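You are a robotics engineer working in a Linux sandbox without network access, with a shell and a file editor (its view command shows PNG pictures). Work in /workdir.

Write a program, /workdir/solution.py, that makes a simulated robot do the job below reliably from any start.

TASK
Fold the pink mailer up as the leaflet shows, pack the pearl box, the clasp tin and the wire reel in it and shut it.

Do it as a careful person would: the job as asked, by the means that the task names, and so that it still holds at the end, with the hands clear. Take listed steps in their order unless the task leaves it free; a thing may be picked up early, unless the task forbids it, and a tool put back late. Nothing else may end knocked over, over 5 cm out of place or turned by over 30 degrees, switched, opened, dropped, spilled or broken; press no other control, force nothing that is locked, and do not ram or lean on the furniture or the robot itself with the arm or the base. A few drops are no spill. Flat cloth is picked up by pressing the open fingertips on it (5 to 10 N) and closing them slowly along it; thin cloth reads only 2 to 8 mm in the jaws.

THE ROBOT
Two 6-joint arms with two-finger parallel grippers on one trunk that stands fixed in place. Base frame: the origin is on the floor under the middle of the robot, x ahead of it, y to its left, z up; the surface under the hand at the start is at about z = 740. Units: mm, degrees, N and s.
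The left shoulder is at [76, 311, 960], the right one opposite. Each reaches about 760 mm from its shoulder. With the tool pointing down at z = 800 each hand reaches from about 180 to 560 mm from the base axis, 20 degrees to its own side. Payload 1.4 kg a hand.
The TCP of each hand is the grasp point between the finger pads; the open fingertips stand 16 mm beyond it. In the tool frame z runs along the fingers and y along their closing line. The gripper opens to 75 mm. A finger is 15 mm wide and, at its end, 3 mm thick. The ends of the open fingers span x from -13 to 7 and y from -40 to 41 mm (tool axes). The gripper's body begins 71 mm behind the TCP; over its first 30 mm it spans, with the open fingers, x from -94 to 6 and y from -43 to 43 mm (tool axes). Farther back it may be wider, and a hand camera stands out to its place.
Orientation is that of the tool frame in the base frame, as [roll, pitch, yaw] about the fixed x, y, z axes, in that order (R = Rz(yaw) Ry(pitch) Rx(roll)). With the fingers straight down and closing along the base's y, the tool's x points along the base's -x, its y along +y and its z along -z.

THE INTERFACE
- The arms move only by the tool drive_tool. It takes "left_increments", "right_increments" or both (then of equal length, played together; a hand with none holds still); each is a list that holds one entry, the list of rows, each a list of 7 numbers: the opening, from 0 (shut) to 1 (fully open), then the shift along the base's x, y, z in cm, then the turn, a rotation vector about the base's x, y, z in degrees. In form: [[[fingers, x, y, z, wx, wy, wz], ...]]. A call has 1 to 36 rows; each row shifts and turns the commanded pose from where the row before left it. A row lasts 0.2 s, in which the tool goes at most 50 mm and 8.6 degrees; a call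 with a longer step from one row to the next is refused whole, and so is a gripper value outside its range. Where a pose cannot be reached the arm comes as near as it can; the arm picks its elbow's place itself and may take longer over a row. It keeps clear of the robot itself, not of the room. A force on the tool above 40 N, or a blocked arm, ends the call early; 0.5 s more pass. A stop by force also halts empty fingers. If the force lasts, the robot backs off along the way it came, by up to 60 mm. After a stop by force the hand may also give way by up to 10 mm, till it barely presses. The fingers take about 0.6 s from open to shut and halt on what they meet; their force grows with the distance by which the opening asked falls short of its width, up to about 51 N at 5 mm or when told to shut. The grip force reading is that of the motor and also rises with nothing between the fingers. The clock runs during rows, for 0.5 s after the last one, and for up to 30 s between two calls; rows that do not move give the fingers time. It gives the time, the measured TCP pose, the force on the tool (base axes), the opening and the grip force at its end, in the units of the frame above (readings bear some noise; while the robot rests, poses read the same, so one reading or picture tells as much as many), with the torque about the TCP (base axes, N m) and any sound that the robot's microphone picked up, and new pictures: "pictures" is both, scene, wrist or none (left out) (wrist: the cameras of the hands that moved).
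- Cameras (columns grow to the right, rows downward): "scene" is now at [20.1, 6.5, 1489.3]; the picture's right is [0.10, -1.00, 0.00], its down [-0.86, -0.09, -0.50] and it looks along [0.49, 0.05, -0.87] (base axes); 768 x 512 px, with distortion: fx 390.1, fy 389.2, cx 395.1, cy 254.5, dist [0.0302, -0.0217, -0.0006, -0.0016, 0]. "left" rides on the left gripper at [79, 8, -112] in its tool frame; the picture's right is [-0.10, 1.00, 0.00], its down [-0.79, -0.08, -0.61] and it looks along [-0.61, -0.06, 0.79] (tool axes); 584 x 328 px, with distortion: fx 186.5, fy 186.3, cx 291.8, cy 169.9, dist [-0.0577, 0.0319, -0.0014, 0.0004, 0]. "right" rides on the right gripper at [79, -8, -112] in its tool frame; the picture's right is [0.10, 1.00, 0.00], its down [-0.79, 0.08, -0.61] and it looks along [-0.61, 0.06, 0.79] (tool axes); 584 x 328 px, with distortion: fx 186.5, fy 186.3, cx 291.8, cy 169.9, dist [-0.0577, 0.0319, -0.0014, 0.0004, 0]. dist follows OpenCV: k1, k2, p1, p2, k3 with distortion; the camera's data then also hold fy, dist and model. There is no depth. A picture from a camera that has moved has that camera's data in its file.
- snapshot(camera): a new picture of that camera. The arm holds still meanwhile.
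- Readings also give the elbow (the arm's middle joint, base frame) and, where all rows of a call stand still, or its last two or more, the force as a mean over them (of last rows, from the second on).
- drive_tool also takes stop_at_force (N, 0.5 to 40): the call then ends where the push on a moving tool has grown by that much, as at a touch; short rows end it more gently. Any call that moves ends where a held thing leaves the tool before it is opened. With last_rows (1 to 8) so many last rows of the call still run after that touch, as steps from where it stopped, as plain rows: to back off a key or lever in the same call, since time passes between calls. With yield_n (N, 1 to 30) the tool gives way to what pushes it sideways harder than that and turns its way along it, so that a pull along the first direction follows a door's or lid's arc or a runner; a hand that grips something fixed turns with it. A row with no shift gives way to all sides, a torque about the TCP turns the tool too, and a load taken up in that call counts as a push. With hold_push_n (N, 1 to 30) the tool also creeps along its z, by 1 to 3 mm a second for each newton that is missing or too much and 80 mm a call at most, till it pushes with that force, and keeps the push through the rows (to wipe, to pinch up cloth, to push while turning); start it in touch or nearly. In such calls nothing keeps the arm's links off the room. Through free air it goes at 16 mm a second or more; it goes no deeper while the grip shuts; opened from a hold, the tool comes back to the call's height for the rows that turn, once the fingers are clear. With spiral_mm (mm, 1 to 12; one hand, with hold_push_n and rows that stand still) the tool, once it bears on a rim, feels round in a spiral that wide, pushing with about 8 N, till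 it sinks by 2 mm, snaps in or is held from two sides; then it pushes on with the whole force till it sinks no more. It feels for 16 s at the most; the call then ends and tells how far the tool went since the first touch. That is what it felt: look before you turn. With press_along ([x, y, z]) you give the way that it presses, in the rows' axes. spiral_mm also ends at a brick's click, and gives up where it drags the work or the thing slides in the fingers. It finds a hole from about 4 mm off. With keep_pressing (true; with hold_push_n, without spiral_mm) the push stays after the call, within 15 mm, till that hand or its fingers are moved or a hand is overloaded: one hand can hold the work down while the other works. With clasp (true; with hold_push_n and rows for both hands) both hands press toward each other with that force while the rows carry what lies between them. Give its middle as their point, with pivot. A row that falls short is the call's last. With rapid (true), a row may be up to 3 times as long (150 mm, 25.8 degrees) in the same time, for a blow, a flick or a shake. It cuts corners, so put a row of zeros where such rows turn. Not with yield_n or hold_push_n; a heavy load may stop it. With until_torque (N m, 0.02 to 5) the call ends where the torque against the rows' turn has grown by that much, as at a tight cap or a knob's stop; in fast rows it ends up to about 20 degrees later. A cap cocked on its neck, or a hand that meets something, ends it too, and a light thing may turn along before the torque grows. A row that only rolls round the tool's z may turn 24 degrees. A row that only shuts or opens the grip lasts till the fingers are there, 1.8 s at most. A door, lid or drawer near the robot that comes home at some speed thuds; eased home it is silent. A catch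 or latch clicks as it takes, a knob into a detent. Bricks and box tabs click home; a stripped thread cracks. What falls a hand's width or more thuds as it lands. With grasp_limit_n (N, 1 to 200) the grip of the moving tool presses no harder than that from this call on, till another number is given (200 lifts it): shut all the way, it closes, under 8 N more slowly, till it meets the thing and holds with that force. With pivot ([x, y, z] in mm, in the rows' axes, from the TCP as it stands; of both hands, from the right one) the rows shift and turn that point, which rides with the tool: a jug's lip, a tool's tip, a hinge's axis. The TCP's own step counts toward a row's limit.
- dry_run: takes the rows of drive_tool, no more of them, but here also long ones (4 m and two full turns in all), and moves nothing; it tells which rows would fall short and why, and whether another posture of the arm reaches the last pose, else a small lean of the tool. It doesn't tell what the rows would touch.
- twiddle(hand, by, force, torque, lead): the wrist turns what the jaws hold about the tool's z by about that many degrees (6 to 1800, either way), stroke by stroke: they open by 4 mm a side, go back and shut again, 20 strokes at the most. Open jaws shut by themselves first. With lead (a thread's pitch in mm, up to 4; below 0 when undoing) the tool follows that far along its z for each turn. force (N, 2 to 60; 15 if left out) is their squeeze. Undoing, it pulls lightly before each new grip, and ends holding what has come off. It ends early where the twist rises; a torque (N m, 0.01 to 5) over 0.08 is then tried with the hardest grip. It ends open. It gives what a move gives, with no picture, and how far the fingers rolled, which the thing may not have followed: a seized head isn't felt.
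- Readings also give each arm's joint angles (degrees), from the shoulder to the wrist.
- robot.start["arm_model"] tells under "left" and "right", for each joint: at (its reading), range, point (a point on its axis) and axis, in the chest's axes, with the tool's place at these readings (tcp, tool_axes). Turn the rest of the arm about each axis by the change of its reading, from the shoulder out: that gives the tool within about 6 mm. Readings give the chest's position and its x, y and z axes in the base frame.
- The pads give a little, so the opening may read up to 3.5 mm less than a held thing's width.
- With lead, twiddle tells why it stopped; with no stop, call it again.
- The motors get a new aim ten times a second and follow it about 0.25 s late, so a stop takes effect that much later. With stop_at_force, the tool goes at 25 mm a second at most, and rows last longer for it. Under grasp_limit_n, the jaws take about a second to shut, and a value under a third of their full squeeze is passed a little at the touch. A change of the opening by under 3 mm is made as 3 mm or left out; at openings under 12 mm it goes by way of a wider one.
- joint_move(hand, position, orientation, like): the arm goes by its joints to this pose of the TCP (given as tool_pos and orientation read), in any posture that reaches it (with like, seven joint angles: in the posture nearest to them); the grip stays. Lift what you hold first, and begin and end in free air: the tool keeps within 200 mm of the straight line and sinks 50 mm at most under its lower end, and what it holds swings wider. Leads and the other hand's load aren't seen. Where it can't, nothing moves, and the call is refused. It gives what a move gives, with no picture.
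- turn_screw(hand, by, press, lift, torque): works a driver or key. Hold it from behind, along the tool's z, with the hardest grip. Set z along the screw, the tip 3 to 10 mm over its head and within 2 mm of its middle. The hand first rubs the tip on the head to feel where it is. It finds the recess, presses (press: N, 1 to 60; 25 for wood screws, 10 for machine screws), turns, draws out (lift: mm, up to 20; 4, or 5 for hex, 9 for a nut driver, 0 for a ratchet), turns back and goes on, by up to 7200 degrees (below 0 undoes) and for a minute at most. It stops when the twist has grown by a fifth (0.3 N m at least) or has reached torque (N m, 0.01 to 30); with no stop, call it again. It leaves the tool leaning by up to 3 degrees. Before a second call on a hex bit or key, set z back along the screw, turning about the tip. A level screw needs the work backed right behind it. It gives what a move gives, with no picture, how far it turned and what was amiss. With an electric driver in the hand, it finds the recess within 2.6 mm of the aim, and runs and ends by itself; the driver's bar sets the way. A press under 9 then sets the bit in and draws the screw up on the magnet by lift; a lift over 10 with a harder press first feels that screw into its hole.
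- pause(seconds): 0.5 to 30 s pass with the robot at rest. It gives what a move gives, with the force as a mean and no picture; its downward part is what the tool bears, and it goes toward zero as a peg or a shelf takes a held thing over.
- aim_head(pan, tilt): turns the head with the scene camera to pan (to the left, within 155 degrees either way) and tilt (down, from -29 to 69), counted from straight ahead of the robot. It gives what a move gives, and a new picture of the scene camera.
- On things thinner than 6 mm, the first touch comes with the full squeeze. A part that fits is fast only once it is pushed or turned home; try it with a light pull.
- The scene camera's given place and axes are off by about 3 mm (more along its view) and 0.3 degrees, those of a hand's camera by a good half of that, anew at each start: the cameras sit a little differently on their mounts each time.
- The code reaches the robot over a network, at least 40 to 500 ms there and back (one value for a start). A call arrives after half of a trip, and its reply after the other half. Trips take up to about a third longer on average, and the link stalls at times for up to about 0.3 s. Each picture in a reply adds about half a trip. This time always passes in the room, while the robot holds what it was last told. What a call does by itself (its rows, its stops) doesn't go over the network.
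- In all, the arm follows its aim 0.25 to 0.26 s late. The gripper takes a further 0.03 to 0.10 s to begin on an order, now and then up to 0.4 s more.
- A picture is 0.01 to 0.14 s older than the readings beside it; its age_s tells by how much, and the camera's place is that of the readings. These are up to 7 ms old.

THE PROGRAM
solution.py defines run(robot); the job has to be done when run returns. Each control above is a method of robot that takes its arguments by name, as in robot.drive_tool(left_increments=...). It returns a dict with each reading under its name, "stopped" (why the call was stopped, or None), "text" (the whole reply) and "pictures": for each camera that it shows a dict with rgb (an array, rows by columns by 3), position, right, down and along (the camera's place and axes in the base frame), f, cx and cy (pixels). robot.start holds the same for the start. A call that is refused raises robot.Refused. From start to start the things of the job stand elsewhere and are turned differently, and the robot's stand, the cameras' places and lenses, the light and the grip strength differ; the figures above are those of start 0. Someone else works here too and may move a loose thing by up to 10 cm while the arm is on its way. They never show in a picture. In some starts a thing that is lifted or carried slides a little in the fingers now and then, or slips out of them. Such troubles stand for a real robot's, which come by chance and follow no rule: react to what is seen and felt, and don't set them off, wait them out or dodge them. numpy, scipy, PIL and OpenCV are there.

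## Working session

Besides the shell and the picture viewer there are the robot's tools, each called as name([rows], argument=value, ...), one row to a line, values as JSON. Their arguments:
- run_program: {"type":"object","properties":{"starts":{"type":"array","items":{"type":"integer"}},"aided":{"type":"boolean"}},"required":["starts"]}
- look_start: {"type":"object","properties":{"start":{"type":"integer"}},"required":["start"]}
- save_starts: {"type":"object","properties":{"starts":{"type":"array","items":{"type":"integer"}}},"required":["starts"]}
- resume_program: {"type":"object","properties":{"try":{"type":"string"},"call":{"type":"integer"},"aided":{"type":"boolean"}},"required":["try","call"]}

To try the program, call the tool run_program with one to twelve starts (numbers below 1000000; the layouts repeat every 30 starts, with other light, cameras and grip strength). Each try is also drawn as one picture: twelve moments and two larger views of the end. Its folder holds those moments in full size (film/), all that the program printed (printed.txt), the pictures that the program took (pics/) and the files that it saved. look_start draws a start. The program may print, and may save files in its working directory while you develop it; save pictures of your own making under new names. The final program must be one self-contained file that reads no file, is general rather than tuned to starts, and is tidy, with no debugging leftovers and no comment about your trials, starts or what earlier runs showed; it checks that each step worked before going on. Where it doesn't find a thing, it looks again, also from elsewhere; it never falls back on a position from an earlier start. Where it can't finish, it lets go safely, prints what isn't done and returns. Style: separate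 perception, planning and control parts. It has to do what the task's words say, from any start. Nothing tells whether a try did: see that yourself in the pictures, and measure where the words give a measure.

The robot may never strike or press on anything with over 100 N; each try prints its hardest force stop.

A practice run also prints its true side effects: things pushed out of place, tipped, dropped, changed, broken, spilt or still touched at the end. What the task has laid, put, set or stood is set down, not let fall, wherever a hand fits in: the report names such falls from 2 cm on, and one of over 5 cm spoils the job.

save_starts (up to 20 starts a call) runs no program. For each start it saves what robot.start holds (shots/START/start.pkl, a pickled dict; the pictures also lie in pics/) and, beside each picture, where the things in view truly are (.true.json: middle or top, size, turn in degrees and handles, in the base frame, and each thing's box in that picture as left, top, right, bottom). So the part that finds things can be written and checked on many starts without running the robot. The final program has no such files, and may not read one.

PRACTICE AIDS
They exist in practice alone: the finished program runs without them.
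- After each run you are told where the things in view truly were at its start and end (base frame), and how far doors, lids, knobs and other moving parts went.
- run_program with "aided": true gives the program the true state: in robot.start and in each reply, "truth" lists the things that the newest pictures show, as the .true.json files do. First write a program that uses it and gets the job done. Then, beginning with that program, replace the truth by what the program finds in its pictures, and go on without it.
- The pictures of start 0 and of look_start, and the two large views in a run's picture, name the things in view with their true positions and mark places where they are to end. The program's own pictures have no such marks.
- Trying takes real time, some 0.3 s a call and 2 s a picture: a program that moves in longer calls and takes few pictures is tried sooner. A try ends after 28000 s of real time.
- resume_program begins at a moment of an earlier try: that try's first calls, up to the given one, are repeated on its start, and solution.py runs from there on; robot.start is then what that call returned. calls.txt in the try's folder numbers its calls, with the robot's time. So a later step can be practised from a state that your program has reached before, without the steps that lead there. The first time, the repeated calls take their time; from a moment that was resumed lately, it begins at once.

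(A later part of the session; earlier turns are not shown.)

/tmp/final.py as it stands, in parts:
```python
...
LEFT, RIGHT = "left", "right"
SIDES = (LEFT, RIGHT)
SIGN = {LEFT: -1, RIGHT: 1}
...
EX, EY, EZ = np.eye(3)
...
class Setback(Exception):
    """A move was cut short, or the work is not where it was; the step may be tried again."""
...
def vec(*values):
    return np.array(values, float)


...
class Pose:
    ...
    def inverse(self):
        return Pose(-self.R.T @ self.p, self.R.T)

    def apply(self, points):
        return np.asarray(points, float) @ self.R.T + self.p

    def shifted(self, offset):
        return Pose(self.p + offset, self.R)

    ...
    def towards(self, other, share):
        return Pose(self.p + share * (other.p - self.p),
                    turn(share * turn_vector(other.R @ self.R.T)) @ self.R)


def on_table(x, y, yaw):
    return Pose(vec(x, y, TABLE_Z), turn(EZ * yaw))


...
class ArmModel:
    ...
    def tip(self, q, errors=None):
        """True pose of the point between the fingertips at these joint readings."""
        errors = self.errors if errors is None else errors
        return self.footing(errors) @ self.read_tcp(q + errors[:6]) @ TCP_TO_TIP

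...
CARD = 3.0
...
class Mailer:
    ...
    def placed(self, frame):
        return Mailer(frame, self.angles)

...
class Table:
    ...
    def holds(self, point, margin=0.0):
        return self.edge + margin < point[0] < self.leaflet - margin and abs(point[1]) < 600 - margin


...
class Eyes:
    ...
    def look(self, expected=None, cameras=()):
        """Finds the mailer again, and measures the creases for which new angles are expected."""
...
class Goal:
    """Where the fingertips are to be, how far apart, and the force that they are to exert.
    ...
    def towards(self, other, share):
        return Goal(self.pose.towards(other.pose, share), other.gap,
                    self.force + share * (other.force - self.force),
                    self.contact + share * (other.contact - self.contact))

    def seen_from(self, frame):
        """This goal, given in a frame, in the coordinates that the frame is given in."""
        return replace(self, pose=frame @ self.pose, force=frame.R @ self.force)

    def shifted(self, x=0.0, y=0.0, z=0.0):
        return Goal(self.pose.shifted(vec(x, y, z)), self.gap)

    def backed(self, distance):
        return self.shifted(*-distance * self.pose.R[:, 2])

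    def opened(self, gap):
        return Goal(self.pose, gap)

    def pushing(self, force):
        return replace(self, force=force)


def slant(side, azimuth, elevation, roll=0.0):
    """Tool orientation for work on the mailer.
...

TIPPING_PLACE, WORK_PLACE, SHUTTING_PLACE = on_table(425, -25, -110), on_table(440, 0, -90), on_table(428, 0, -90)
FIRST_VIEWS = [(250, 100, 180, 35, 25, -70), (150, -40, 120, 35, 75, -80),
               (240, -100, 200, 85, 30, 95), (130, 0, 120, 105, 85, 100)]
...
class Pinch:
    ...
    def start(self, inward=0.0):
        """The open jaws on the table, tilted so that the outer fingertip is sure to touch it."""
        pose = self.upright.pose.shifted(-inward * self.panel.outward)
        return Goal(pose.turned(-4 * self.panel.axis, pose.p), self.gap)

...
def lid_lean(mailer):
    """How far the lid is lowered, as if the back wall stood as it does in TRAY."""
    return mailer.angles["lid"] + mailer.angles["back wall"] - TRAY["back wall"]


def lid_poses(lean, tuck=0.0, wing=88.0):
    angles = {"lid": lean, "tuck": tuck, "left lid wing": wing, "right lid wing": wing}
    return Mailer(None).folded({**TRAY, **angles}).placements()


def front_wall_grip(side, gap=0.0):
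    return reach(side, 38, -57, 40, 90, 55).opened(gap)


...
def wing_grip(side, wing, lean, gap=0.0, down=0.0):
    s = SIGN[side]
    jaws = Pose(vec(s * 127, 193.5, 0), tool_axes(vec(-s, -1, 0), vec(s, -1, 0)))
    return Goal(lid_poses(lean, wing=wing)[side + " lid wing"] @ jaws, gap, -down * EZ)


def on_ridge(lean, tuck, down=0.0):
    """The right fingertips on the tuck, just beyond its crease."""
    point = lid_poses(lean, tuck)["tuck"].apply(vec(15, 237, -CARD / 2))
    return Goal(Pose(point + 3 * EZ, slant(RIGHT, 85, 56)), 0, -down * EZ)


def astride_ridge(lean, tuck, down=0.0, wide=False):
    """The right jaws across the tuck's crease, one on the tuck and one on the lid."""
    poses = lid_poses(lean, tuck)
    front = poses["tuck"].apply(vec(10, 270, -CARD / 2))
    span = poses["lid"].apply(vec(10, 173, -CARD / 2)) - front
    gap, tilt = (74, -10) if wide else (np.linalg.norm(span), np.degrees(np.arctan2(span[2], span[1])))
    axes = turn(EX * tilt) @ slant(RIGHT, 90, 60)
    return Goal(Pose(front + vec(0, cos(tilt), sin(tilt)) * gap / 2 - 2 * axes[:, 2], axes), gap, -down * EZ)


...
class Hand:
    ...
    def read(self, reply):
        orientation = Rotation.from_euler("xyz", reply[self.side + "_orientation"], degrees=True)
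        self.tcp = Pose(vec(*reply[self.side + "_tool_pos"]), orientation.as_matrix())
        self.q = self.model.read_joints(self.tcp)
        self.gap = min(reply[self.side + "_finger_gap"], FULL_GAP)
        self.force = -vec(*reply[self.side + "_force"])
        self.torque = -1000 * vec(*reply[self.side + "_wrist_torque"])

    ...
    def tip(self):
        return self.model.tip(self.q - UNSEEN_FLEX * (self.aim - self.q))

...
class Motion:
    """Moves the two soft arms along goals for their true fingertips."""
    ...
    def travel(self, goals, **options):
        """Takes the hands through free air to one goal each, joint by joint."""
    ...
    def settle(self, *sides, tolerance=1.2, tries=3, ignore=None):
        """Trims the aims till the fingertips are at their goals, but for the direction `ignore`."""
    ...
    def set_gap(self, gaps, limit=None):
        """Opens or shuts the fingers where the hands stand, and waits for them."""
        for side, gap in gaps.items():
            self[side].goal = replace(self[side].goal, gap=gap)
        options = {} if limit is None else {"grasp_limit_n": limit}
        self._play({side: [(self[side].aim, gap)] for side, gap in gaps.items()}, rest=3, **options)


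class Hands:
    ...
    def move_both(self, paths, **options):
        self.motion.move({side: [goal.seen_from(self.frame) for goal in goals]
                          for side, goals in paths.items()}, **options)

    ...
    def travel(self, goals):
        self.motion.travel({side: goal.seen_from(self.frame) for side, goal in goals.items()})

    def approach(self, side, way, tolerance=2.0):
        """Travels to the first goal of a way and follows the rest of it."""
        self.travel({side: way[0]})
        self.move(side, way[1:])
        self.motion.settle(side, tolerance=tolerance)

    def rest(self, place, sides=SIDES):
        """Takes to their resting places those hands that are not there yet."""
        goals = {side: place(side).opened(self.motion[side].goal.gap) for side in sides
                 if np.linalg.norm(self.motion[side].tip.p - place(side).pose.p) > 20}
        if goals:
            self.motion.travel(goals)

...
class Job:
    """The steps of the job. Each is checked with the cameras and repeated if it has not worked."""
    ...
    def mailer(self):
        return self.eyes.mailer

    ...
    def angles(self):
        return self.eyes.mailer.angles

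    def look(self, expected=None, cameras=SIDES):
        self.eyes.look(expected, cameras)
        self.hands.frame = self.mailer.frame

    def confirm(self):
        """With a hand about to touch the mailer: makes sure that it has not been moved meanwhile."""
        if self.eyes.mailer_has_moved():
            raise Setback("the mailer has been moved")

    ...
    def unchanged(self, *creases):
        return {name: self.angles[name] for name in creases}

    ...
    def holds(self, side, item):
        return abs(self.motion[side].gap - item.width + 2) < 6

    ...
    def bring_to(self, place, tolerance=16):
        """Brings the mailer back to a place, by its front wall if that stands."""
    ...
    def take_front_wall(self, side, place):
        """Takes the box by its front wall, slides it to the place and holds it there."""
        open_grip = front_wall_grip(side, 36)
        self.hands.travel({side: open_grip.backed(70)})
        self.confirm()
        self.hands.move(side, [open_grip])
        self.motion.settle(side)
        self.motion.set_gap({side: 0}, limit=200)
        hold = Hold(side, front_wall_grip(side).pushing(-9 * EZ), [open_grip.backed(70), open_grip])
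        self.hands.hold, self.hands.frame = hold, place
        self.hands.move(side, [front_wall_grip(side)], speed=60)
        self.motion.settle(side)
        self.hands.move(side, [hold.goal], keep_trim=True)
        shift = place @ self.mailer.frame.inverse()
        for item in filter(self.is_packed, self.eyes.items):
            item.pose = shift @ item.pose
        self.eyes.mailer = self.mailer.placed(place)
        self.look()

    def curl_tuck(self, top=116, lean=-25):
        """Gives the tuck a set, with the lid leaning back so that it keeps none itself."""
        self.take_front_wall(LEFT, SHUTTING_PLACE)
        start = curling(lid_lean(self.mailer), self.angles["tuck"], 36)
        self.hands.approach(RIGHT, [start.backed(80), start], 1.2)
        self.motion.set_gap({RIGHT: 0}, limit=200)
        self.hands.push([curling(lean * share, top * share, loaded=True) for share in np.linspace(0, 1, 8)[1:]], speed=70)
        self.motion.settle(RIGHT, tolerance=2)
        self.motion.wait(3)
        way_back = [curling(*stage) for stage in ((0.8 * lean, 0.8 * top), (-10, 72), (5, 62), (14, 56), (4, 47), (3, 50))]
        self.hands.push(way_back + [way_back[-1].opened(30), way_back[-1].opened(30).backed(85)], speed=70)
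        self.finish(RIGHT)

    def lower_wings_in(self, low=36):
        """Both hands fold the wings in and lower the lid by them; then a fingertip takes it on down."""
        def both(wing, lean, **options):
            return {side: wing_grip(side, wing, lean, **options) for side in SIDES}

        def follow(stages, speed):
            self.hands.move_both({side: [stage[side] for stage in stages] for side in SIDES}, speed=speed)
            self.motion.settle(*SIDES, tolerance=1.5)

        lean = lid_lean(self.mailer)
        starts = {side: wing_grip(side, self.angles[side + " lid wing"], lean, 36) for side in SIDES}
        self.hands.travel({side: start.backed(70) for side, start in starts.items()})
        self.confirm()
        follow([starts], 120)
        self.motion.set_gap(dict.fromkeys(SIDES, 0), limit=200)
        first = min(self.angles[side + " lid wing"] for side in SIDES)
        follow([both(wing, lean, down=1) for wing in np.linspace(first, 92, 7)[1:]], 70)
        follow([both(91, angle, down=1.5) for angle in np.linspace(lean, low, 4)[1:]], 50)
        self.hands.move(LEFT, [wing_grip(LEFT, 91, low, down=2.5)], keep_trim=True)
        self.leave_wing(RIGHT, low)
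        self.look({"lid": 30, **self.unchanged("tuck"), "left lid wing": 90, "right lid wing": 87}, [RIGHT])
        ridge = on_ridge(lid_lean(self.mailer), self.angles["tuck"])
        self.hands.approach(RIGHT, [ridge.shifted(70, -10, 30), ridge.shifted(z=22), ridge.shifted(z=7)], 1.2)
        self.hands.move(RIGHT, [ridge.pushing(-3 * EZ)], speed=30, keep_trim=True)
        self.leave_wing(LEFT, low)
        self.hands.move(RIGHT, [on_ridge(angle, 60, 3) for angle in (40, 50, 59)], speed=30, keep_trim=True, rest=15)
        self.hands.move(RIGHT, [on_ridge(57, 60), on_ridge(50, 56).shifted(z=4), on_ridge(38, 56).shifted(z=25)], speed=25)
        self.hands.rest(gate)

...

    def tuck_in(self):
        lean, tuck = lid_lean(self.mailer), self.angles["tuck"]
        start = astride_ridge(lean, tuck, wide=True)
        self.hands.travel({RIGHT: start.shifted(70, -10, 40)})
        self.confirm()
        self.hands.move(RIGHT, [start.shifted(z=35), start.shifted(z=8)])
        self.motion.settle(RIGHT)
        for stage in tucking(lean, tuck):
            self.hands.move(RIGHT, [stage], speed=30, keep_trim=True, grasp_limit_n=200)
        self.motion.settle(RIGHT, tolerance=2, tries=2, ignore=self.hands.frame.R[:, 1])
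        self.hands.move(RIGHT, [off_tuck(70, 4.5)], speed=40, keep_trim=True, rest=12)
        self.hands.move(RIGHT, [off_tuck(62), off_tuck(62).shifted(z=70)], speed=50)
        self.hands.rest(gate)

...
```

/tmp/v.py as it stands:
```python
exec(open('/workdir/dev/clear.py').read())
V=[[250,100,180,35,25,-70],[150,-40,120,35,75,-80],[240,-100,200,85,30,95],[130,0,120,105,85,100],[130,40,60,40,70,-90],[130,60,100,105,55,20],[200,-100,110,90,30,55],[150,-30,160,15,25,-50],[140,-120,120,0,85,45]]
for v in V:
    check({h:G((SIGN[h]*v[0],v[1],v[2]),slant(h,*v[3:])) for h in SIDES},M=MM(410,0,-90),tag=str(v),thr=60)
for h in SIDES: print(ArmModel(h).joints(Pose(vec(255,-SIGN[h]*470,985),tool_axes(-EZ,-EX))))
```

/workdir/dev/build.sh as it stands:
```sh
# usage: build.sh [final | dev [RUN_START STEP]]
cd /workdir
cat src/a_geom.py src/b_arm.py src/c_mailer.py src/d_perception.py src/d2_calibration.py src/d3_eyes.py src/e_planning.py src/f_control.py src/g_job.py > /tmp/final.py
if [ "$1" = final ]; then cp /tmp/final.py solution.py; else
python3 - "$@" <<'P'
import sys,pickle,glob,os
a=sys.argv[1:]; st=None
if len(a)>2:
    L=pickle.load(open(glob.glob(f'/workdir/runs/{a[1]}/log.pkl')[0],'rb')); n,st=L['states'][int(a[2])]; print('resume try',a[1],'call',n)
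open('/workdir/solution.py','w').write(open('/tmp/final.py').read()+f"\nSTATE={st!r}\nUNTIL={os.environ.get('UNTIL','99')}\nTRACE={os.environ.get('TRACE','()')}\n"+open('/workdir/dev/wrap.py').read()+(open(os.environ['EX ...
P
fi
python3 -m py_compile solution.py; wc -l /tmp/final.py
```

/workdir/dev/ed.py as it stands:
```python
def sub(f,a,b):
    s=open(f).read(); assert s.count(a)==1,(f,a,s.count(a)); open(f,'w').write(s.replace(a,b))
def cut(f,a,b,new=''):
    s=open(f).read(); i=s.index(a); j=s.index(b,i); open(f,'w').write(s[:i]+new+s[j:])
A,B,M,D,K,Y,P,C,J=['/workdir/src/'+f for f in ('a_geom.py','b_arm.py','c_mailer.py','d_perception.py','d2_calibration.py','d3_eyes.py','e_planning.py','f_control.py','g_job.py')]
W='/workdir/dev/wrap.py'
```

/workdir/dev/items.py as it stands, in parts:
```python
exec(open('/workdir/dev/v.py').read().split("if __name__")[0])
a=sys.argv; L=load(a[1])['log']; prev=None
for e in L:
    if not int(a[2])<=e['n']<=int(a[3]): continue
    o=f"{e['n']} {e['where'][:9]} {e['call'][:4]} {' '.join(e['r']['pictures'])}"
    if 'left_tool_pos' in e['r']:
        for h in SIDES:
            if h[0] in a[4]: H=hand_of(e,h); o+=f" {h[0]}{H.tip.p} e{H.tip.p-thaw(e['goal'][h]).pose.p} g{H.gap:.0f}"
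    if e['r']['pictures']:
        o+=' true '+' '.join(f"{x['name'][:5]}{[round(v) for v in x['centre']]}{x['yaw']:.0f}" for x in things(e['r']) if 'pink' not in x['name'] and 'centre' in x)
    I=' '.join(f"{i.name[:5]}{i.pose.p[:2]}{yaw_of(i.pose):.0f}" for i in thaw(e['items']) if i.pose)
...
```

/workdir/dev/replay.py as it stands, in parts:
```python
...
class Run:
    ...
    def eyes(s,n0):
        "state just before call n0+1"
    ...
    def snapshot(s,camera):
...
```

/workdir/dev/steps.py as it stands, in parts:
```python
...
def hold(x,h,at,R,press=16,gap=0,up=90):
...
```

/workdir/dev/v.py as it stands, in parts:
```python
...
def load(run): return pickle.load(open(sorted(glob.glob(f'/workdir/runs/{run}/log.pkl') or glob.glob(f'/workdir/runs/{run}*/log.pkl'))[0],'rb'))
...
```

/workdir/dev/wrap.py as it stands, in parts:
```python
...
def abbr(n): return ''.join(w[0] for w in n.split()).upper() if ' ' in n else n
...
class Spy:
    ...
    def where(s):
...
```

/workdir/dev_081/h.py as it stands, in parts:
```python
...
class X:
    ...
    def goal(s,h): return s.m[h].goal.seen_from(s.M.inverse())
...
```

View /workdir/pics/t.png

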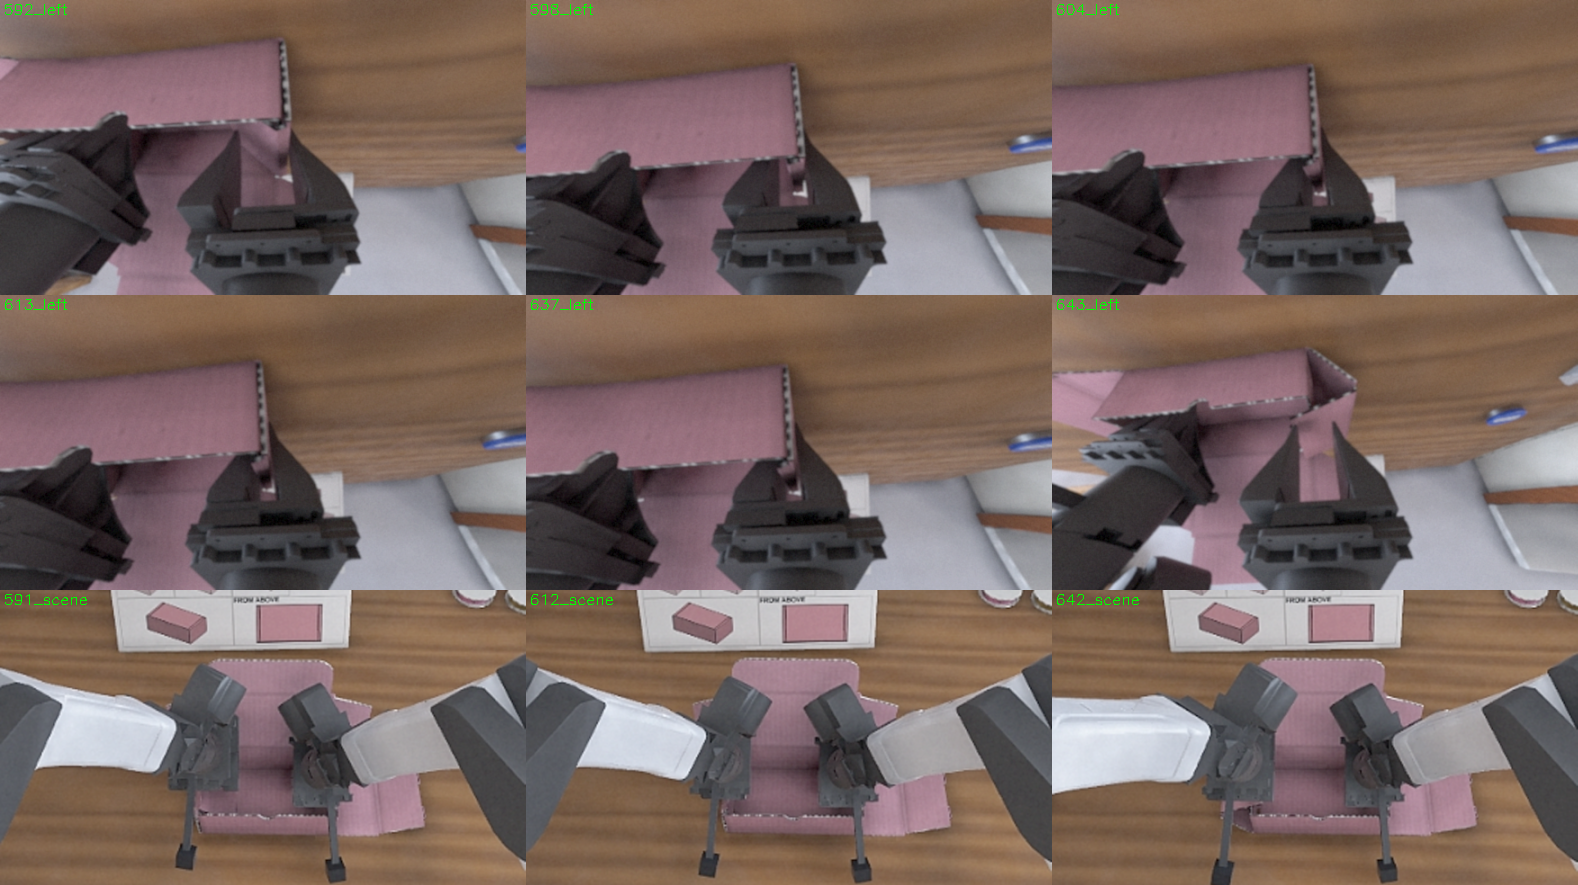

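```bash
cd /workdir; ls runs/117_start2/pics | grep png | sort -n | tr '\n' ' '; ls runs/117_start2; python3 - <<'E'
import pickle
L=pickle.load(open('runs/117_start2/log.pkl','rb'))
print(L.keys())
for e in L['log']:
    if 696<=e['n']<=712: print(e['n'],e['call'],list(e['r']['pictures']), e['r'].get('stopped'), e['r'].get('heard'), (e['r'].get('text') or '')[:100].replace('\n',' | '))
E
```

```text
000_left.png 000_right.png 000_scene.png 001_scene.png 003_scene.png 004_left.png 004_right.png 006_left.png 006_right.png 007_left.png 007_right.png 009_left.png 009_right.png 012_scene.png 013_scene.png 014_scene.png 017_left.png 031_scene.png 034_left.png 048_scene.png 051_scene.png 059_scene.png 064_scene.png 074_scene.png 077_scene.png 086_scene.png 088_scene.png 096_scene.png 098_scene.png 107_scene.png 108_left.png 108_right.png 109_left.png 109_right.png 110_left.png 110_right.png 112_left.png 112_right.png 113_left.png 113_right.png 116_scene.png 117_scene.png 119_scene.png 130_scene.png 131_right.png 133_scene.png 152_scene.png 153_right.png 155_scene.png 166_scene.png 167_right.png 170_scene.png 181_scene.png 182_left.png 185_scene.png 195_scene.png 196_right.png 198_scene.png 206_scene.png 209_scene.png 218_scene.png 220_scene.png 227_scene.png 228_right.png 231_scene.png 258_scene.png 259_left.png 260_right.png 262_scene.png 269_scene.png 271_scene.png 279_scene.png 283_scene.png 307_scene.png 308_left.png 309_right.png 311_scene.png 320_scene.png 322_scene.png 330_scene.png 332_scene.png 346_scene.png 348_scene.png 356_scene.png 358_scene.png 365_scene.png 367_scene.png 375_scene.png 377_scene.png 407_scene.png 408_left.png 409_right.png 411_scene.png 435_scene.png 436_left.png 437_right.png 439_scene.png 449_scene.png 453_scene.png 455_scene.png 494_scene.png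 495_left.png 496_right.png 498_scene.png 533_scene.png 534_left.png 535_right.png 537_scene.png 597_scene.png 598_left.png 599_right.png 601_scene.png 634_scene.png 635_left.png 636_right.png 638_left.png 644_scene.png 650_scene.png 653_left.png 659_scene.png 665_scene.png 667_right.png 670_scene.png 672_scene.png 674_right.png 680_scene.png 687_scene.png 688_scene.png 689_left.png 690_right.png 692_scene.png 701_scene.png 721_scene.png 722_left.png 723_right.png 727_scene.png 745_scene.png 746_right.png 759_scene.png 760_left.png 761_right.png 763_scene.png 781_scene.png 782_right.png 795_scene.png 796_left.png 797_right.png 799_scene.png 817_scene.png 818_right.png 831_scene.png 832_left.png 833_right.png calls.txt
film
film.png
log.pkl
pics
printed.txt
solution.py
verbose.txt
dict_keys(['log', 'states', 'looks', 'table', 'backdrop'])
696 drive_tool [] None None time_s: 1573.3 | left_tool_pos: [484.0, 141.9, 887.2] | left_orientation: [-173.0, 45.1, 93.1] | left_forc
697 drive_tool [] None None time_s: 1579.0 | left_tool_pos: [436.4, 97.3, 888.2] | left_orientation: [179.9, 39.5, 179.9] | left_force
698 drive_tool [] None None time_s: 1580.2 | left_tool_pos: [437.1, 97.0, 888.5] | left_orientation: [179.4, 40.3, -177.6] | left_forc
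699 drive_tool [] None None time_s: 1581.4 | left_tool_pos: [437.9, 96.8, 888.3] | left_orientation: [178.8, 40.8, -177.5] | left_forc
700 drive_tool [] None None time_s: 1582.7 | left_tool_pos: [439.0, 97.1, 887.7] | left_orientation: [178.6, 41.1, -177.6] | left_forc
701 drive_tool [] None None time_s: 1586.2 | left_tool_pos: [398.2, 93.2, 842.4] | left_orientation: [170.1, 76.3, 170.4] | left_force
702 drive_tool [] None None time_s: 1587.4 | left_tool_pos: [398.6, 92.8, 842.2] | left_orientation: [172.8, 77.1, 173.8] | left_force
703 drive_tool [] None None time_s: 1588.7 | left_tool_pos: [398.5, 93.0, 842.1] | left_orientation: [174.4, 77.2, 175.7] | left_force
704 drive_tool [] None None time_s: 1589.9 | left_tool_pos: [398.7, 93.1, 842.0] | left_orientation: [175.2, 77.2, 176.7] | left_force
705 drive_tool [] None None time_s: 1590.9 | left_tool_pos: [398.9, 93.2, 841.9] | left_orientation: [176.0, 77.2, 177.5] | left_force
706 drive_tool [] None None time_s: 1592.8 | left_tool_pos: [398.8, 93.7, 841.8] | left_orientation: [178.0, 77.2, 179.8] | left_force
707 drive_tool [] None None time_s: 1595.2 | left_tool_pos: [398.8, 94.0, 841.8] | left_orientation: [178.3, 77.2, -179.7] | left_forc
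708 drive_tool [] None None time_s: 1602.3 | left_tool_pos: [399.2, 94.8, 841.8] | left_orientation: [178.9, 77.2, -179.0] | left_forc
709 snapshot ['scene'] None None taken
710 snapshot ['right'] None None taken
711 drive_tool [] None None time_s: 1607.5 | left_tool_pos: [399.1, 95.0, 841.8] | left_orientation: [179.2, 77.2, -178.7] | left_forc
712 drive_tool [] None None time_s: 1609.2 | left_tool_pos: [399.2, 95.1, 841.8] | left_orientation: [179.4, 77.2, -178.4] | left_forc
```

```bash
cd /workdir; python3 - <<'E'
import cv2,numpy as np
a=cv2.imread('runs/117_start2/pics/745_scene.png'); b=cv2.imread('runs/117_start2/pics/746_right.png')
A=cv2.resize(a[150:330,280:520],None,fx=4,fy=4,interpolation=cv2.INTER_CUBIC)
B=cv2.resize(b[40:280,150:430],None,fx=3,fy=3,interpolation=cv2.INTER_CUBIC)
cv2.imwrite('pics/t.png',np.hstack([A,B]))
E
```

```text
(no output)
```

View /workdir/pics/t.png

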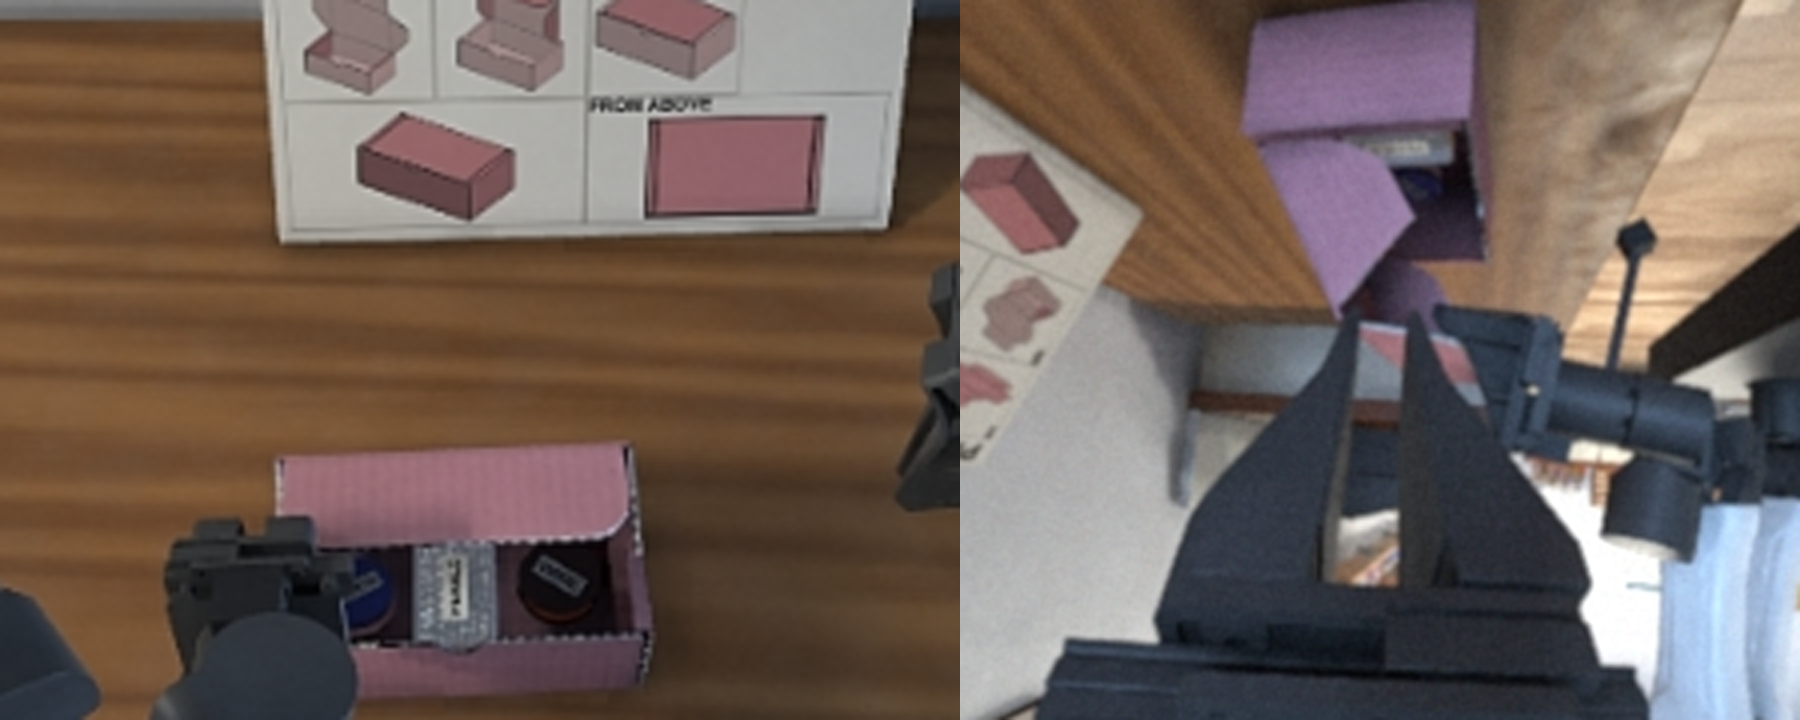

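```bash
cd /workdir; cat > /tmp/e.py <<'E'
exec(open('/workdir/dev/ed.py').read())
sub(P,'''TIPPING_PLACE, WORK_PLACE, SHUTTING_PLACE = on_table(425, -25, -110), on_table(440, 0, -90), on_table(428, 0, -90)
''','''TIPPING_PLACE, WORK_PLACE = on_table(425, -25, -110), on_table(440, 0, -90)
CURLING_PLACE = on_table(428, 0, -90)
''')
cut(P,'def on_ridge(','def astride_ridge(','''def folding_wing(side, wing, lean, frame):
    """In the robot's frame: the jaws fold a wing square to the lid, and take the box to WORK_PLACE."""
    return [wing_grip(side, wing + share * (89 - wing), np.interp(share, (0, 0.3, 0.7, 1), (lean, 0, 3, 11)),
                      down=1).seen_from(frame.towards(WORK_PLACE, share)) for share in np.linspace(0, 1, 7)[1:]]


def on_ridge(lean, down=0.0):
    """The half open right jaws over the tuck's crease, which cannot slip out from between them."""
    point = lid_poses(lean)["lid"].apply(vec(15, 229, -CARD / 2))
    return Goal(Pose(point + vec(0, -1, np.interp(lean, (35, 60), (3, -3))), slant(RIGHT, 88, 56)), 22, -down * EZ)


''')
cut(J,'    def lower_wings_in(','    def tuck_in(','''    def lower_wings_in(self, low=37):
        """Both hands fold the wings in and lower the lid by them; then one hand takes it on down."""
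        self.bring_to(CURLING_PLACE, 25)
        lean, wings = lid_lean(self.mailer), {side: max(3, self.angles[side + " lid wing"]) for side in SIDES}
        starts = {side: wing_grip(side, wings[side], lean, 48) for side in SIDES}
        self.hands.travel({side: start.backed(42) for side, start in starts.items()})
        self.confirm()
        self.hands.move_both({side: [start] for side, start in starts.items()}, speed=80)
        self.motion.settle(*SIDES, tolerance=1.5)
        self.motion.set_gap(dict.fromkeys(SIDES, 0), limit=200)
        if min(self.motion[side].gap for side in SIDES) < CARD / 3:
            raise Setback("a wing is not in the jaws")
        self.motion.move({side: folding_wing(side, wings[side], lean, self.mailer.frame) for side in SIDES}, speed=70)
        self.carried_to(WORK_PLACE)
        self.motion.settle(*SIDES, tolerance=2, tries=1)
        self.hands.move_both({side: [wing_grip(side, 90, angle, down=1.5) for angle in (20, 28, low)]
                              for side in SIDES}, speed=50, rest=2)
        self.hands.move(LEFT, [wing_grip(LEFT, 90, low, down=2.5)], keep_trim=True)
        self.leave_wing(RIGHT, low)
        self.look({"lid": low - 4, **self.unchanged("tuck"), "left lid wing": 90, "right lid wing": 87}, [RIGHT])
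        ridge = on_ridge(lid_lean(self.mailer))
        self.hands.approach(RIGHT, [ridge.shifted(70, -10, 30), ridge.shifted(z=22), ridge.shifted(z=8)], 1.2)
        self.hands.move(RIGHT, [ridge.pushing(-3 * EZ)], speed=30, keep_trim=True)
        self.leave_wing(LEFT, low)
        self.hands.move(RIGHT, [on_ridge(angle, 3) for angle in (42, 50, 58)], speed=30, keep_trim=True, rest=15)
        self.hands.move(RIGHT, [on_ridge(56), on_ridge(50).shifted(z=4), on_ridge(38).shifted(z=25)], speed=25)
        self.hands.rest(gate)

    def leave_wing(self, side, lean):
        slack = wing_grip(side, 90, lean)
        self.hands.move(side, [slack, slack.opened(12)], rest=2)
        out = slack.opened(12).backed(28)
        self.hands.move(side, [out, out.shifted(SIGN[side] * 45, 0, 25)], speed=60)
        self.hands.rest(gate, [side])

''')
sub(J,'''        self.hands.hold, self.hands.frame = hold, place
        self.hands.move(side, [front_wall_grip(side)], speed=60)
        self.motion.settle(side)
        self.hands.move(side, [hold.goal], keep_trim=True)
        shift = place @ self.mailer.frame.inverse()
        for item in filter(self.is_packed, self.eyes.items):
            item.pose = shift @ item.pose
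        self.eyes.mailer = self.mailer.placed(place)
        self.look()
''','''        self.hands.hold = hold
        self.carried_to(place)
        self.hands.move(side, [front_wall_grip(side)], speed=60)
        self.motion.settle(side)
        self.hands.move(side, [hold.goal], keep_trim=True)
        self.look()

    def carried_to(self, place):
        """Notes that the box goes to a place, and with it what it holds."""
        shift = place @ self.mailer.frame.inverse()
        for item in filter(self.is_packed, self.eyes.items):
            item.pose = shift @ item.pose
        self.eyes.mailer, self.hands.frame = self.mailer.placed(place), place
''')
sub(J,'self.take_front_wall(LEFT, SHUTTING_PLACE)','self.take_front_wall(LEFT, CURLING_PLACE)')
E
python3 /tmp/e.py; cat > dev/x2.py <<'E'
def peek(job,label,sides,keys):
    r=job.motion.reply; spy=job.robot; spy.snapshot(camera='scene'); job.motion.reply=r; o=[]
    for side in sides:
        H=job.motion[side]; t=job.hands.tip(side).p
        o+=[side[0],t,'e',t-(job.hands.frame.inverse()@H.goal.pose).p,'F',job.hands.frame.R.T@H.force,f"g{H.gap:.1f}"]
    print(spy.n,label,*o,[int(v) for v in spy.raw['centre'][:2]],*[f"{abbr(k)}{v:.0f}"+'?'*(k not in spy.fresh) for k,v in spy.ang.items() if abbr(k) in keys])
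JOB=[]
_init=Job.__init__
def init(self,r): _init(self,r); JOB.append(self)
Job.__init__=init
_move=Motion.move
def move(self,paths,**o):
    _move(self,paths,**o)
    if JOB[0].robot.where() in WATCH: peek(JOB[0],JOB[0].robot.where()[:6],list(paths),['lid','tuck','LLW','RLW'])
Motion.move=move
WATCH=('lower_wings_in',)
E
EXP=dev/x2.py sh dev/build.sh dev 117_start2 10; grep -n SHUTTING dev/*.py src/*.py | cut -c1-100
```

```text
resume try 117_start2 call 651
2260 /tmp/final.py
```

resume_program(try="117_start2", call=651, aided=true)

```text
start 2: the program ran to its end; ended at 1706 s after 110 calls; force stops 1, the hardest at 40 N; side effects: none; picture: runs/118_start2/film.png
truly, at the start (base frame, mm): pink mailer middle [440.0, -151.0, 741.0], turned 79.0 degrees; pearl box middle [343.0, 224.0, 748.0], turned 34.0 degrees; pink mailer inside top [436.0, -150.0, 743.0], turned 79.0 degrees; clasp tin middle [603.0, 267.0, 748.0], turned -155.0 degrees; wire reel middle [497.0, -429.0, 748.0], turned 131.0 degrees; pink mailer back wall middle [353.0, -135.0, 741.0], turned to -0.0 degrees (shut 90.0, open 0.0); pink mailer left back ear middle [332.0, -253.0, 741.0], turned to 0.0 degrees (shut 90.0, open 0.0); pink mailer lid middle [268.0, -119.0, 741.0], turned to -0.0 degrees (shut 90.0, open 0.0); pink mailer left lid wing middle [247.0, -227.0, 741.0], turned to 0.0 degrees (shut 90.0, open 0.0); pink mailer left outer wall middle [416.0, -279.0, 741.0], turned to -0.0 degrees (shut 90.0, open 0.0); pink mailer left wall top middle [409.0, -313.0, 741.0], turned to 0.0 degrees (shut 90.0, open 0.0); pink mailer right back ear middle [377.0, -17.0, 741.0], turned to 0.0 degrees (shut 90.0, open 0.0); pink mailer front wall middle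 [526.0, -167.0, 741.0], turned to 0.0 degrees (shut 90.0, open 0.0); pink mailer right lid wing middle [288.0, -10.0, 741.0], turned to 0.0 degrees (shut 90.0, open 0.0); pink mailer tuck flap middle [187.0, -103.0, 741.0], turned to -0.0 degrees (shut 90.0, open 0.0); pink mailer left inner wall middle [403.0, -347.0, 741.0], turned to 0.0 degrees (shut 90.0, open 0.0)
truly, at the end (base frame, mm): 
truly, parts that move: pink mailer back wall turns from 90 (shut) to 0 (open) degrees: -0 at the start, -0.2 to 158.4 on the way, 91.2 at the end; pink mailer left back ear turns from 90 (shut) to 0 (open) degrees: 0 at the start, -69.3 to 153.9 on the way, 89.5 at the end; pink mailer lid turns from 90 (shut) to 0 (open) degrees: -0 at the start, -39.8 to 91.2 on the way, 91.2 at the end; pink mailer left lid wing turns from 90 (shut) to 0 (open) degrees: 0 at the start, -0.1 to 89 on the way, 89 at the end; pink mailer left outer wall turns from 90 (shut) to 0 (open) degrees: -0 at the start, -0.1 to 90.4 on the way, 89.6 at the end; pink mailer left wall top turns from 90 (shut) to 0 (open) degrees: 0 at the start, -0.4 to 98.7 on the way, 82.4 at the end; pink mailer right back ear turns from 90 (shut) to 0 (open) degrees: 0 at the start, -68.8 to 155.1 on the way, 89.5 at the end; pink mailer front wall turns from 90 (shut) to 0 (open) degrees: 0 at the start, 0 to 145.2 on the way, 89.2 at the end
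695 lower_ l [-127.   62.  137.] e [-0.  1. -1.] F [ 1. -2. -1.] g48.4 r [125.  61. 140.] e [-2. -1.  2.] F [-0. -0. -1.] g48.1 [419, 6] lid-6 LLW0 RLW-10 tuck54
701 lower_ l [-83.  19. 131.] e [ 1. -1. -0.] F [ 6.  3. -2.] g2.3 r [ 91.  19. 133.] e [-0. -1.  1.] F [-3. -1. -3.] g2.0 [433, 0] lid6 LLW84 RLW87 tuck53
704 lower_ l [-85. -16. 102.] e [2. 1. 0.] F [ 3. -1. -2.] g2.0 r [ 86. -17. 104.] e [-1. -0.  1.] F [-3. -0. -3.] g2.0 [436, 1] lid31 LLW87 RLW89 tuck52
706 lower_ l [-85. -16. 103.] e [2. 1. 1.] F [ 2. -2. -2.] g2.0 [436, 1] lid31 LLW87 RLW90 tuck52
714 lower_ r [ 14.   2. 168.] e [-1.  3.  0.] F [ 1. -1. -2.] g22.0 [437, 2] lid31 LLW87 RLW86 tuck52
719 lower_ r [ 18.  -5. 162.] e [ 3. -4.  3.] F [ 2. -4. -5.] g22.0 [437, 3] lid31 LLW87 RLW86 tuck52
724 lower_ r [ 17. -31. 128.] e [2. 1. 3.] F [-0. -0. -2.] g22.0 [439, 2] lid51 LLW88 RLW88 tuck73
726 lower_ r [ 16.  -7. 182.] e [ 1. -1.  1.] F [-1.  4.  1.] g22.0 [438, 2] lid40 LLW88 RLW88 tuck67
DONE calls 761 t 1706 cpu 11
```

```bash
cd /workdir; cat runs/117_start25/printed.txt | tail -5; python3 dev/v.py 117_start25 40 200 lr BW 2>&1 | cut -c1-200 | tail -22; python3 - <<'E'
import pickle
L=pickle.load(open('runs/117_start25/log.pkl','rb')); print(L['table'])
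E
python3 dev/items.py 117_start16 10 80 lr | cut -c1-220 | tail -42
```

```text
FAILED step 2 42 Failure('the mailer cannot be slid into place')
calls 42 t 114 cpu 12
40 drag l[-57 176 71] e[2 0 -1] F[0 0 0] g0 r[-147 -6 84] e[1 2 1] F[-3 -6 0] g0
41 slide l[-208 352 245] e[1 1 0] F[2 2 1] g0 r[-244 -586 247] e[3 3 2] F[-1 1 0] g0 => [464, 111] -8 t0 BW0
('@', 'Table', {'edge': np.float64(292.0), 'leaflet': np.float64(772.0)})
12 pick driv l[647 453 816] e[-1 -2 1] g68 r[255 -474 989] e[0 -4 4] g75
13 pick snap left true pearl[430, 474, 748]97 clasp[669, 500, 748]15 wire [543, -274, 748]-130 leafl[820, 105, 873]-93
   believed pearl[430. 468.]96 clasp[672. 490.]-3 wire [ 544. -277.]-2
14 break_off driv l[648 454 863] e[1 1 -3] g68 r[255 -474 989] e[0 -4 4] g75
15 find driv l[256 469 986] e[1 -1 1] g68 r[255 -474 989] e[0 -4 4] g75
16 find snap scene true pearl[430, 474, 748]97 clasp[681, 520, 748]15 wire [543, -274, 748]-130
   believed pearl[430. 468.]96 clasp[681. 515.]-1 wire [ 544. -277.]-2
17 pick driv l[684 515 813] e[-1 -1 -1] g68 r[255 -474 989] e[0 -4 4] g75
18 pick snap left true pearl[430, 474, 748]97 clasp[681, 520, 748]15 wire [543, -274, 748]-130 leafl[820, 105, 873]-93
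   believed pearl[430. 468.]96 clasp[695. 522.]0 wire [ 544. -277.]-2
19 break_off driv l[683 515 863] e[-1 0 -1] g68 r[255 -474 989] e[0 -4 4] g75
20 find driv l[254 471 986] e[-1 1 1] g68 r[255 -474 989] e[0 -4 4] g75
21 find snap scene true pearl[430, 474, 748]97 clasp[681, 520, 748]15 wire [543, -274, 748]-130
   believed pearl[430. 468.]96 clasp[681. 515.]1 wire [ 544. -277.]-2
22 pick driv l[688 515 815] e[4 -1 1] g68 r[255 -474 989] e[0 -4 4] g75
23 pick snap left true pearl[430, 474, 748]97 clasp[681, 520, 748]15 wire [543, -274, 748]-130 leafl[820, 105, 873]-93
   believed pearl[430. 468.]96 clasp[695. 522.]1 wire [ 544. -277.]-2
24 break_off driv l[691 515 867] e[2 1 2] g68 r[255 -474 989] e[0 -4 4] g75
25 find driv l[256 471 986] e[1 1 1] g68 r[255 -474 989] e[0 -4 4] g75
26 find snap scene true pearl[430, 474, 748]97 clasp[681, 520, 748]15 wire [543, -274, 748]-130
   believed pearl[430. 468.]96 clasp[681. 515.]5 wire [ 544. -277.]-2
27 pick driv l[687 515 815] e[2 -1 0] g68 r[255 -474 989] e[0 -4 4] g75
28 pick snap left true pearl[430, 474, 748]97 clasp[681, 520, 748]15 wire [543, -274, 748]-130 leafl[820, 105, 873]-93
   believed pearl[430. 468.]96 clasp[695. 522.]-2 wire [ 544. -277.]-2
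29 break_off driv l[689 514 867] e[2 -1 2] g68 r[255 -473 989] e[0 -3 4] g75
30 find driv l[255 471 985] e[0 1 0] g68 r[255 -473 990] e[0 -3 5] g75
31 find snap scene true pearl[430, 474, 748]97 clasp[681, 520, 748]15 wire [543, -274, 748]-130
   believed pearl[430. 468.]96 clasp[681. 515.]5 wire [ 544. -277.]-2
32 pick driv l[687 515 814] e[3 -1 -1] g68 r[255 -473 990] e[0 -3 5] g75
33 pick driv l[684 515 808] e[0 -2 -7] g68 r[254 -473 990] e[-1 -3 5] g75
34 pick snap left true pearl[430, 474, 748]97 clasp[681, 520, 748]15 wire [543, -274, 748]-130 leafl[820, 105, 873]-93
   believed pearl[430. 468.]96 clasp[695. 525.]-6 wire [ 544. -277.]-2
35 break_off driv l[685 514 863] e[1 0 6] g68 r[254 -473 990] e[-1 -3 5] g75
36 find driv l[255 470 985] e[0 0 0] g68 r[254 -473 990] e[-1 -3 5] g75
37 find snap scene true pearl[430, 474, 748]97 clasp[681, 520, 748]15 wire [543, -274, 748]-130
   believed pearl[430. 468.]96 clasp[681. 515.]-3 wire [ 544. -277.]-2
38 pick driv l[685 515 814] e[1 -1 -1] g68 r[254 -473 990] e[-1 -3 5] g75
39 pick snap left true pearl[430, 474, 748]97 clasp[681, 520, 748]15 wire [543, -274, 748]-130 leafl[820, 105, 873]-93
   believed pearl[430. 468.]96 clasp[694. 523.]10 wire [ 544. -277.]-2
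40 break_off driv l[684 515 856] e[-2 0 -8] g68 r[254 -473 990] e[-1 -3 5] g75
41 find driv l[256 471 985] e[1 1 0] g68 r[254 -473 990] e[-1 -3 5] g75
42 find snap scene true pearl[430, 474, 748]97 clasp[681, 520, 748]15 wire [543, -274, 748]-130
```

```bash
cd /workdir; sed -n '/^def find_table/,$p' src/d_perception.py
```

```text
def find_table(picture):
    wood, _ = wood_colour(picture)
    xs, ys = np.arange(180, 960, 2.0), np.arange(-540, 541, 4.0)
    warmth, pink, clear = (picture.sample(values, table_grid(xs, ys))
                           for values in (picture.warmth, picture.pink, picture.clear))
    known = (clear > 0) & (pink < 0.2)
    bare = ((warmth > wood - 0.14) & known).sum(1)
    edge = xs[np.argmin(np.cumsum((bare - 0.6 * known.sum(1))[xs < 450]))]
    paper = ((warmth < wood - 0.3) & known).sum(1) * 4
    behind = (paper > 250) & (xs > edge + 380)
    return Table(edge, xs[behind.argmax()] if behind.any() else xs[-1])


def find_items(picture, items, table):
    """Poses of those items that the picture shows whole, told apart by colour and size."""
    wood, wood_light = wood_colour(picture)
    foreign = np.clip((wood - 0.2 - picture.warmth) / 0.28, 0, 1) * (1 - picture.pink)
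    foreign = cv2.GaussianBlur(foreign, (0, 0), 0.7)
    solid = cv2.morphologyEx((foreign > 0.5) * picture.clear, cv2.MORPH_OPEN, np.ones((5, 5), np.uint8))
    count, labels, stats, middles = cv2.connectedComponentsWithStats(solid)
    best = {}
    for label in range(1, count):
        spot = picture.at_height(middles[label], TABLE_Z + ITEM_HEIGHT / 2)
        if not table.holds(spot, 5) or picture.camera.inverse().apply(spot)[2] < 0:
            continue
        blob = labels == label
        blue = np.percentile(picture.warmth[blob], 30) < wood - 1.1
        dark = np.percentile(picture.light[blob], 30) < wood_light - 0.1
        name = "clasp tin" if blue else "wire reel" if dark else "pearl box"
        for item in (i for i in items if i.name == name):
            pose, error = fit_item(picture, foreign, item, spot, stats[label, cv2.CC_STAT_AREA])
            if error < best.get(name, (None, 0.3))[1]:
                best[name] = pose, error
    return {name: pose for name, (pose, _) in best.items()}


def fit_item(picture, foreign, item, spot, area):
    """Lays the item's outline over a blob: its pose, and the share of its area that does not match."""
    def outline(x):
        pose = on_table(spot[0] + x[0], spot[1] + x[1], x[2])
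        return cv2.convexHull(picture.project(item.corners(pose)).astype(np.float32))[:, 0]

    def misfit(x, grain):
        return view.misfit([(outline(x)[None], 1)], grain)

    expected = cv2.contourArea(outline(np.zeros(3)))
    if not 0.55 < area / expected < 1.7:
        return None, np.inf
    view = View(picture, foreign, item.corners(on_table(*spot[:2], 0)), 0.3 * np.sqrt(expected))
    yaw = 0 if item.round else min(range(0, 180, 15), key=lambda a: (misfit(vec(0, 0, a), 1) ** 2).sum())
    scale = np.linalg.norm(spot - picture.camera.p) / picture.lens[0, 0]
    offsets, _ = fit(lambda x, grain: misfit(x + EZ * yaw, grain), (15, 15, 15), (scale, scale, 2 * scale), (2, 1))
    best = offsets + EZ * yaw
    near = np.zeros(view.seen.shape, np.uint8)
    cv2.fillConvexPoly(near, (1.25 * outline(best) - 0.25 * outline(best).mean(0) - view.low).astype(np.int32), 1)
    wrong = (abs(misfit(best, 1)) > 0.5) | (view.clear.ravel() == 0)
    return on_table(spot[0] + best[0], spot[1] + best[1], best[2]), (wrong * near.ravel()).sum() / expected
```

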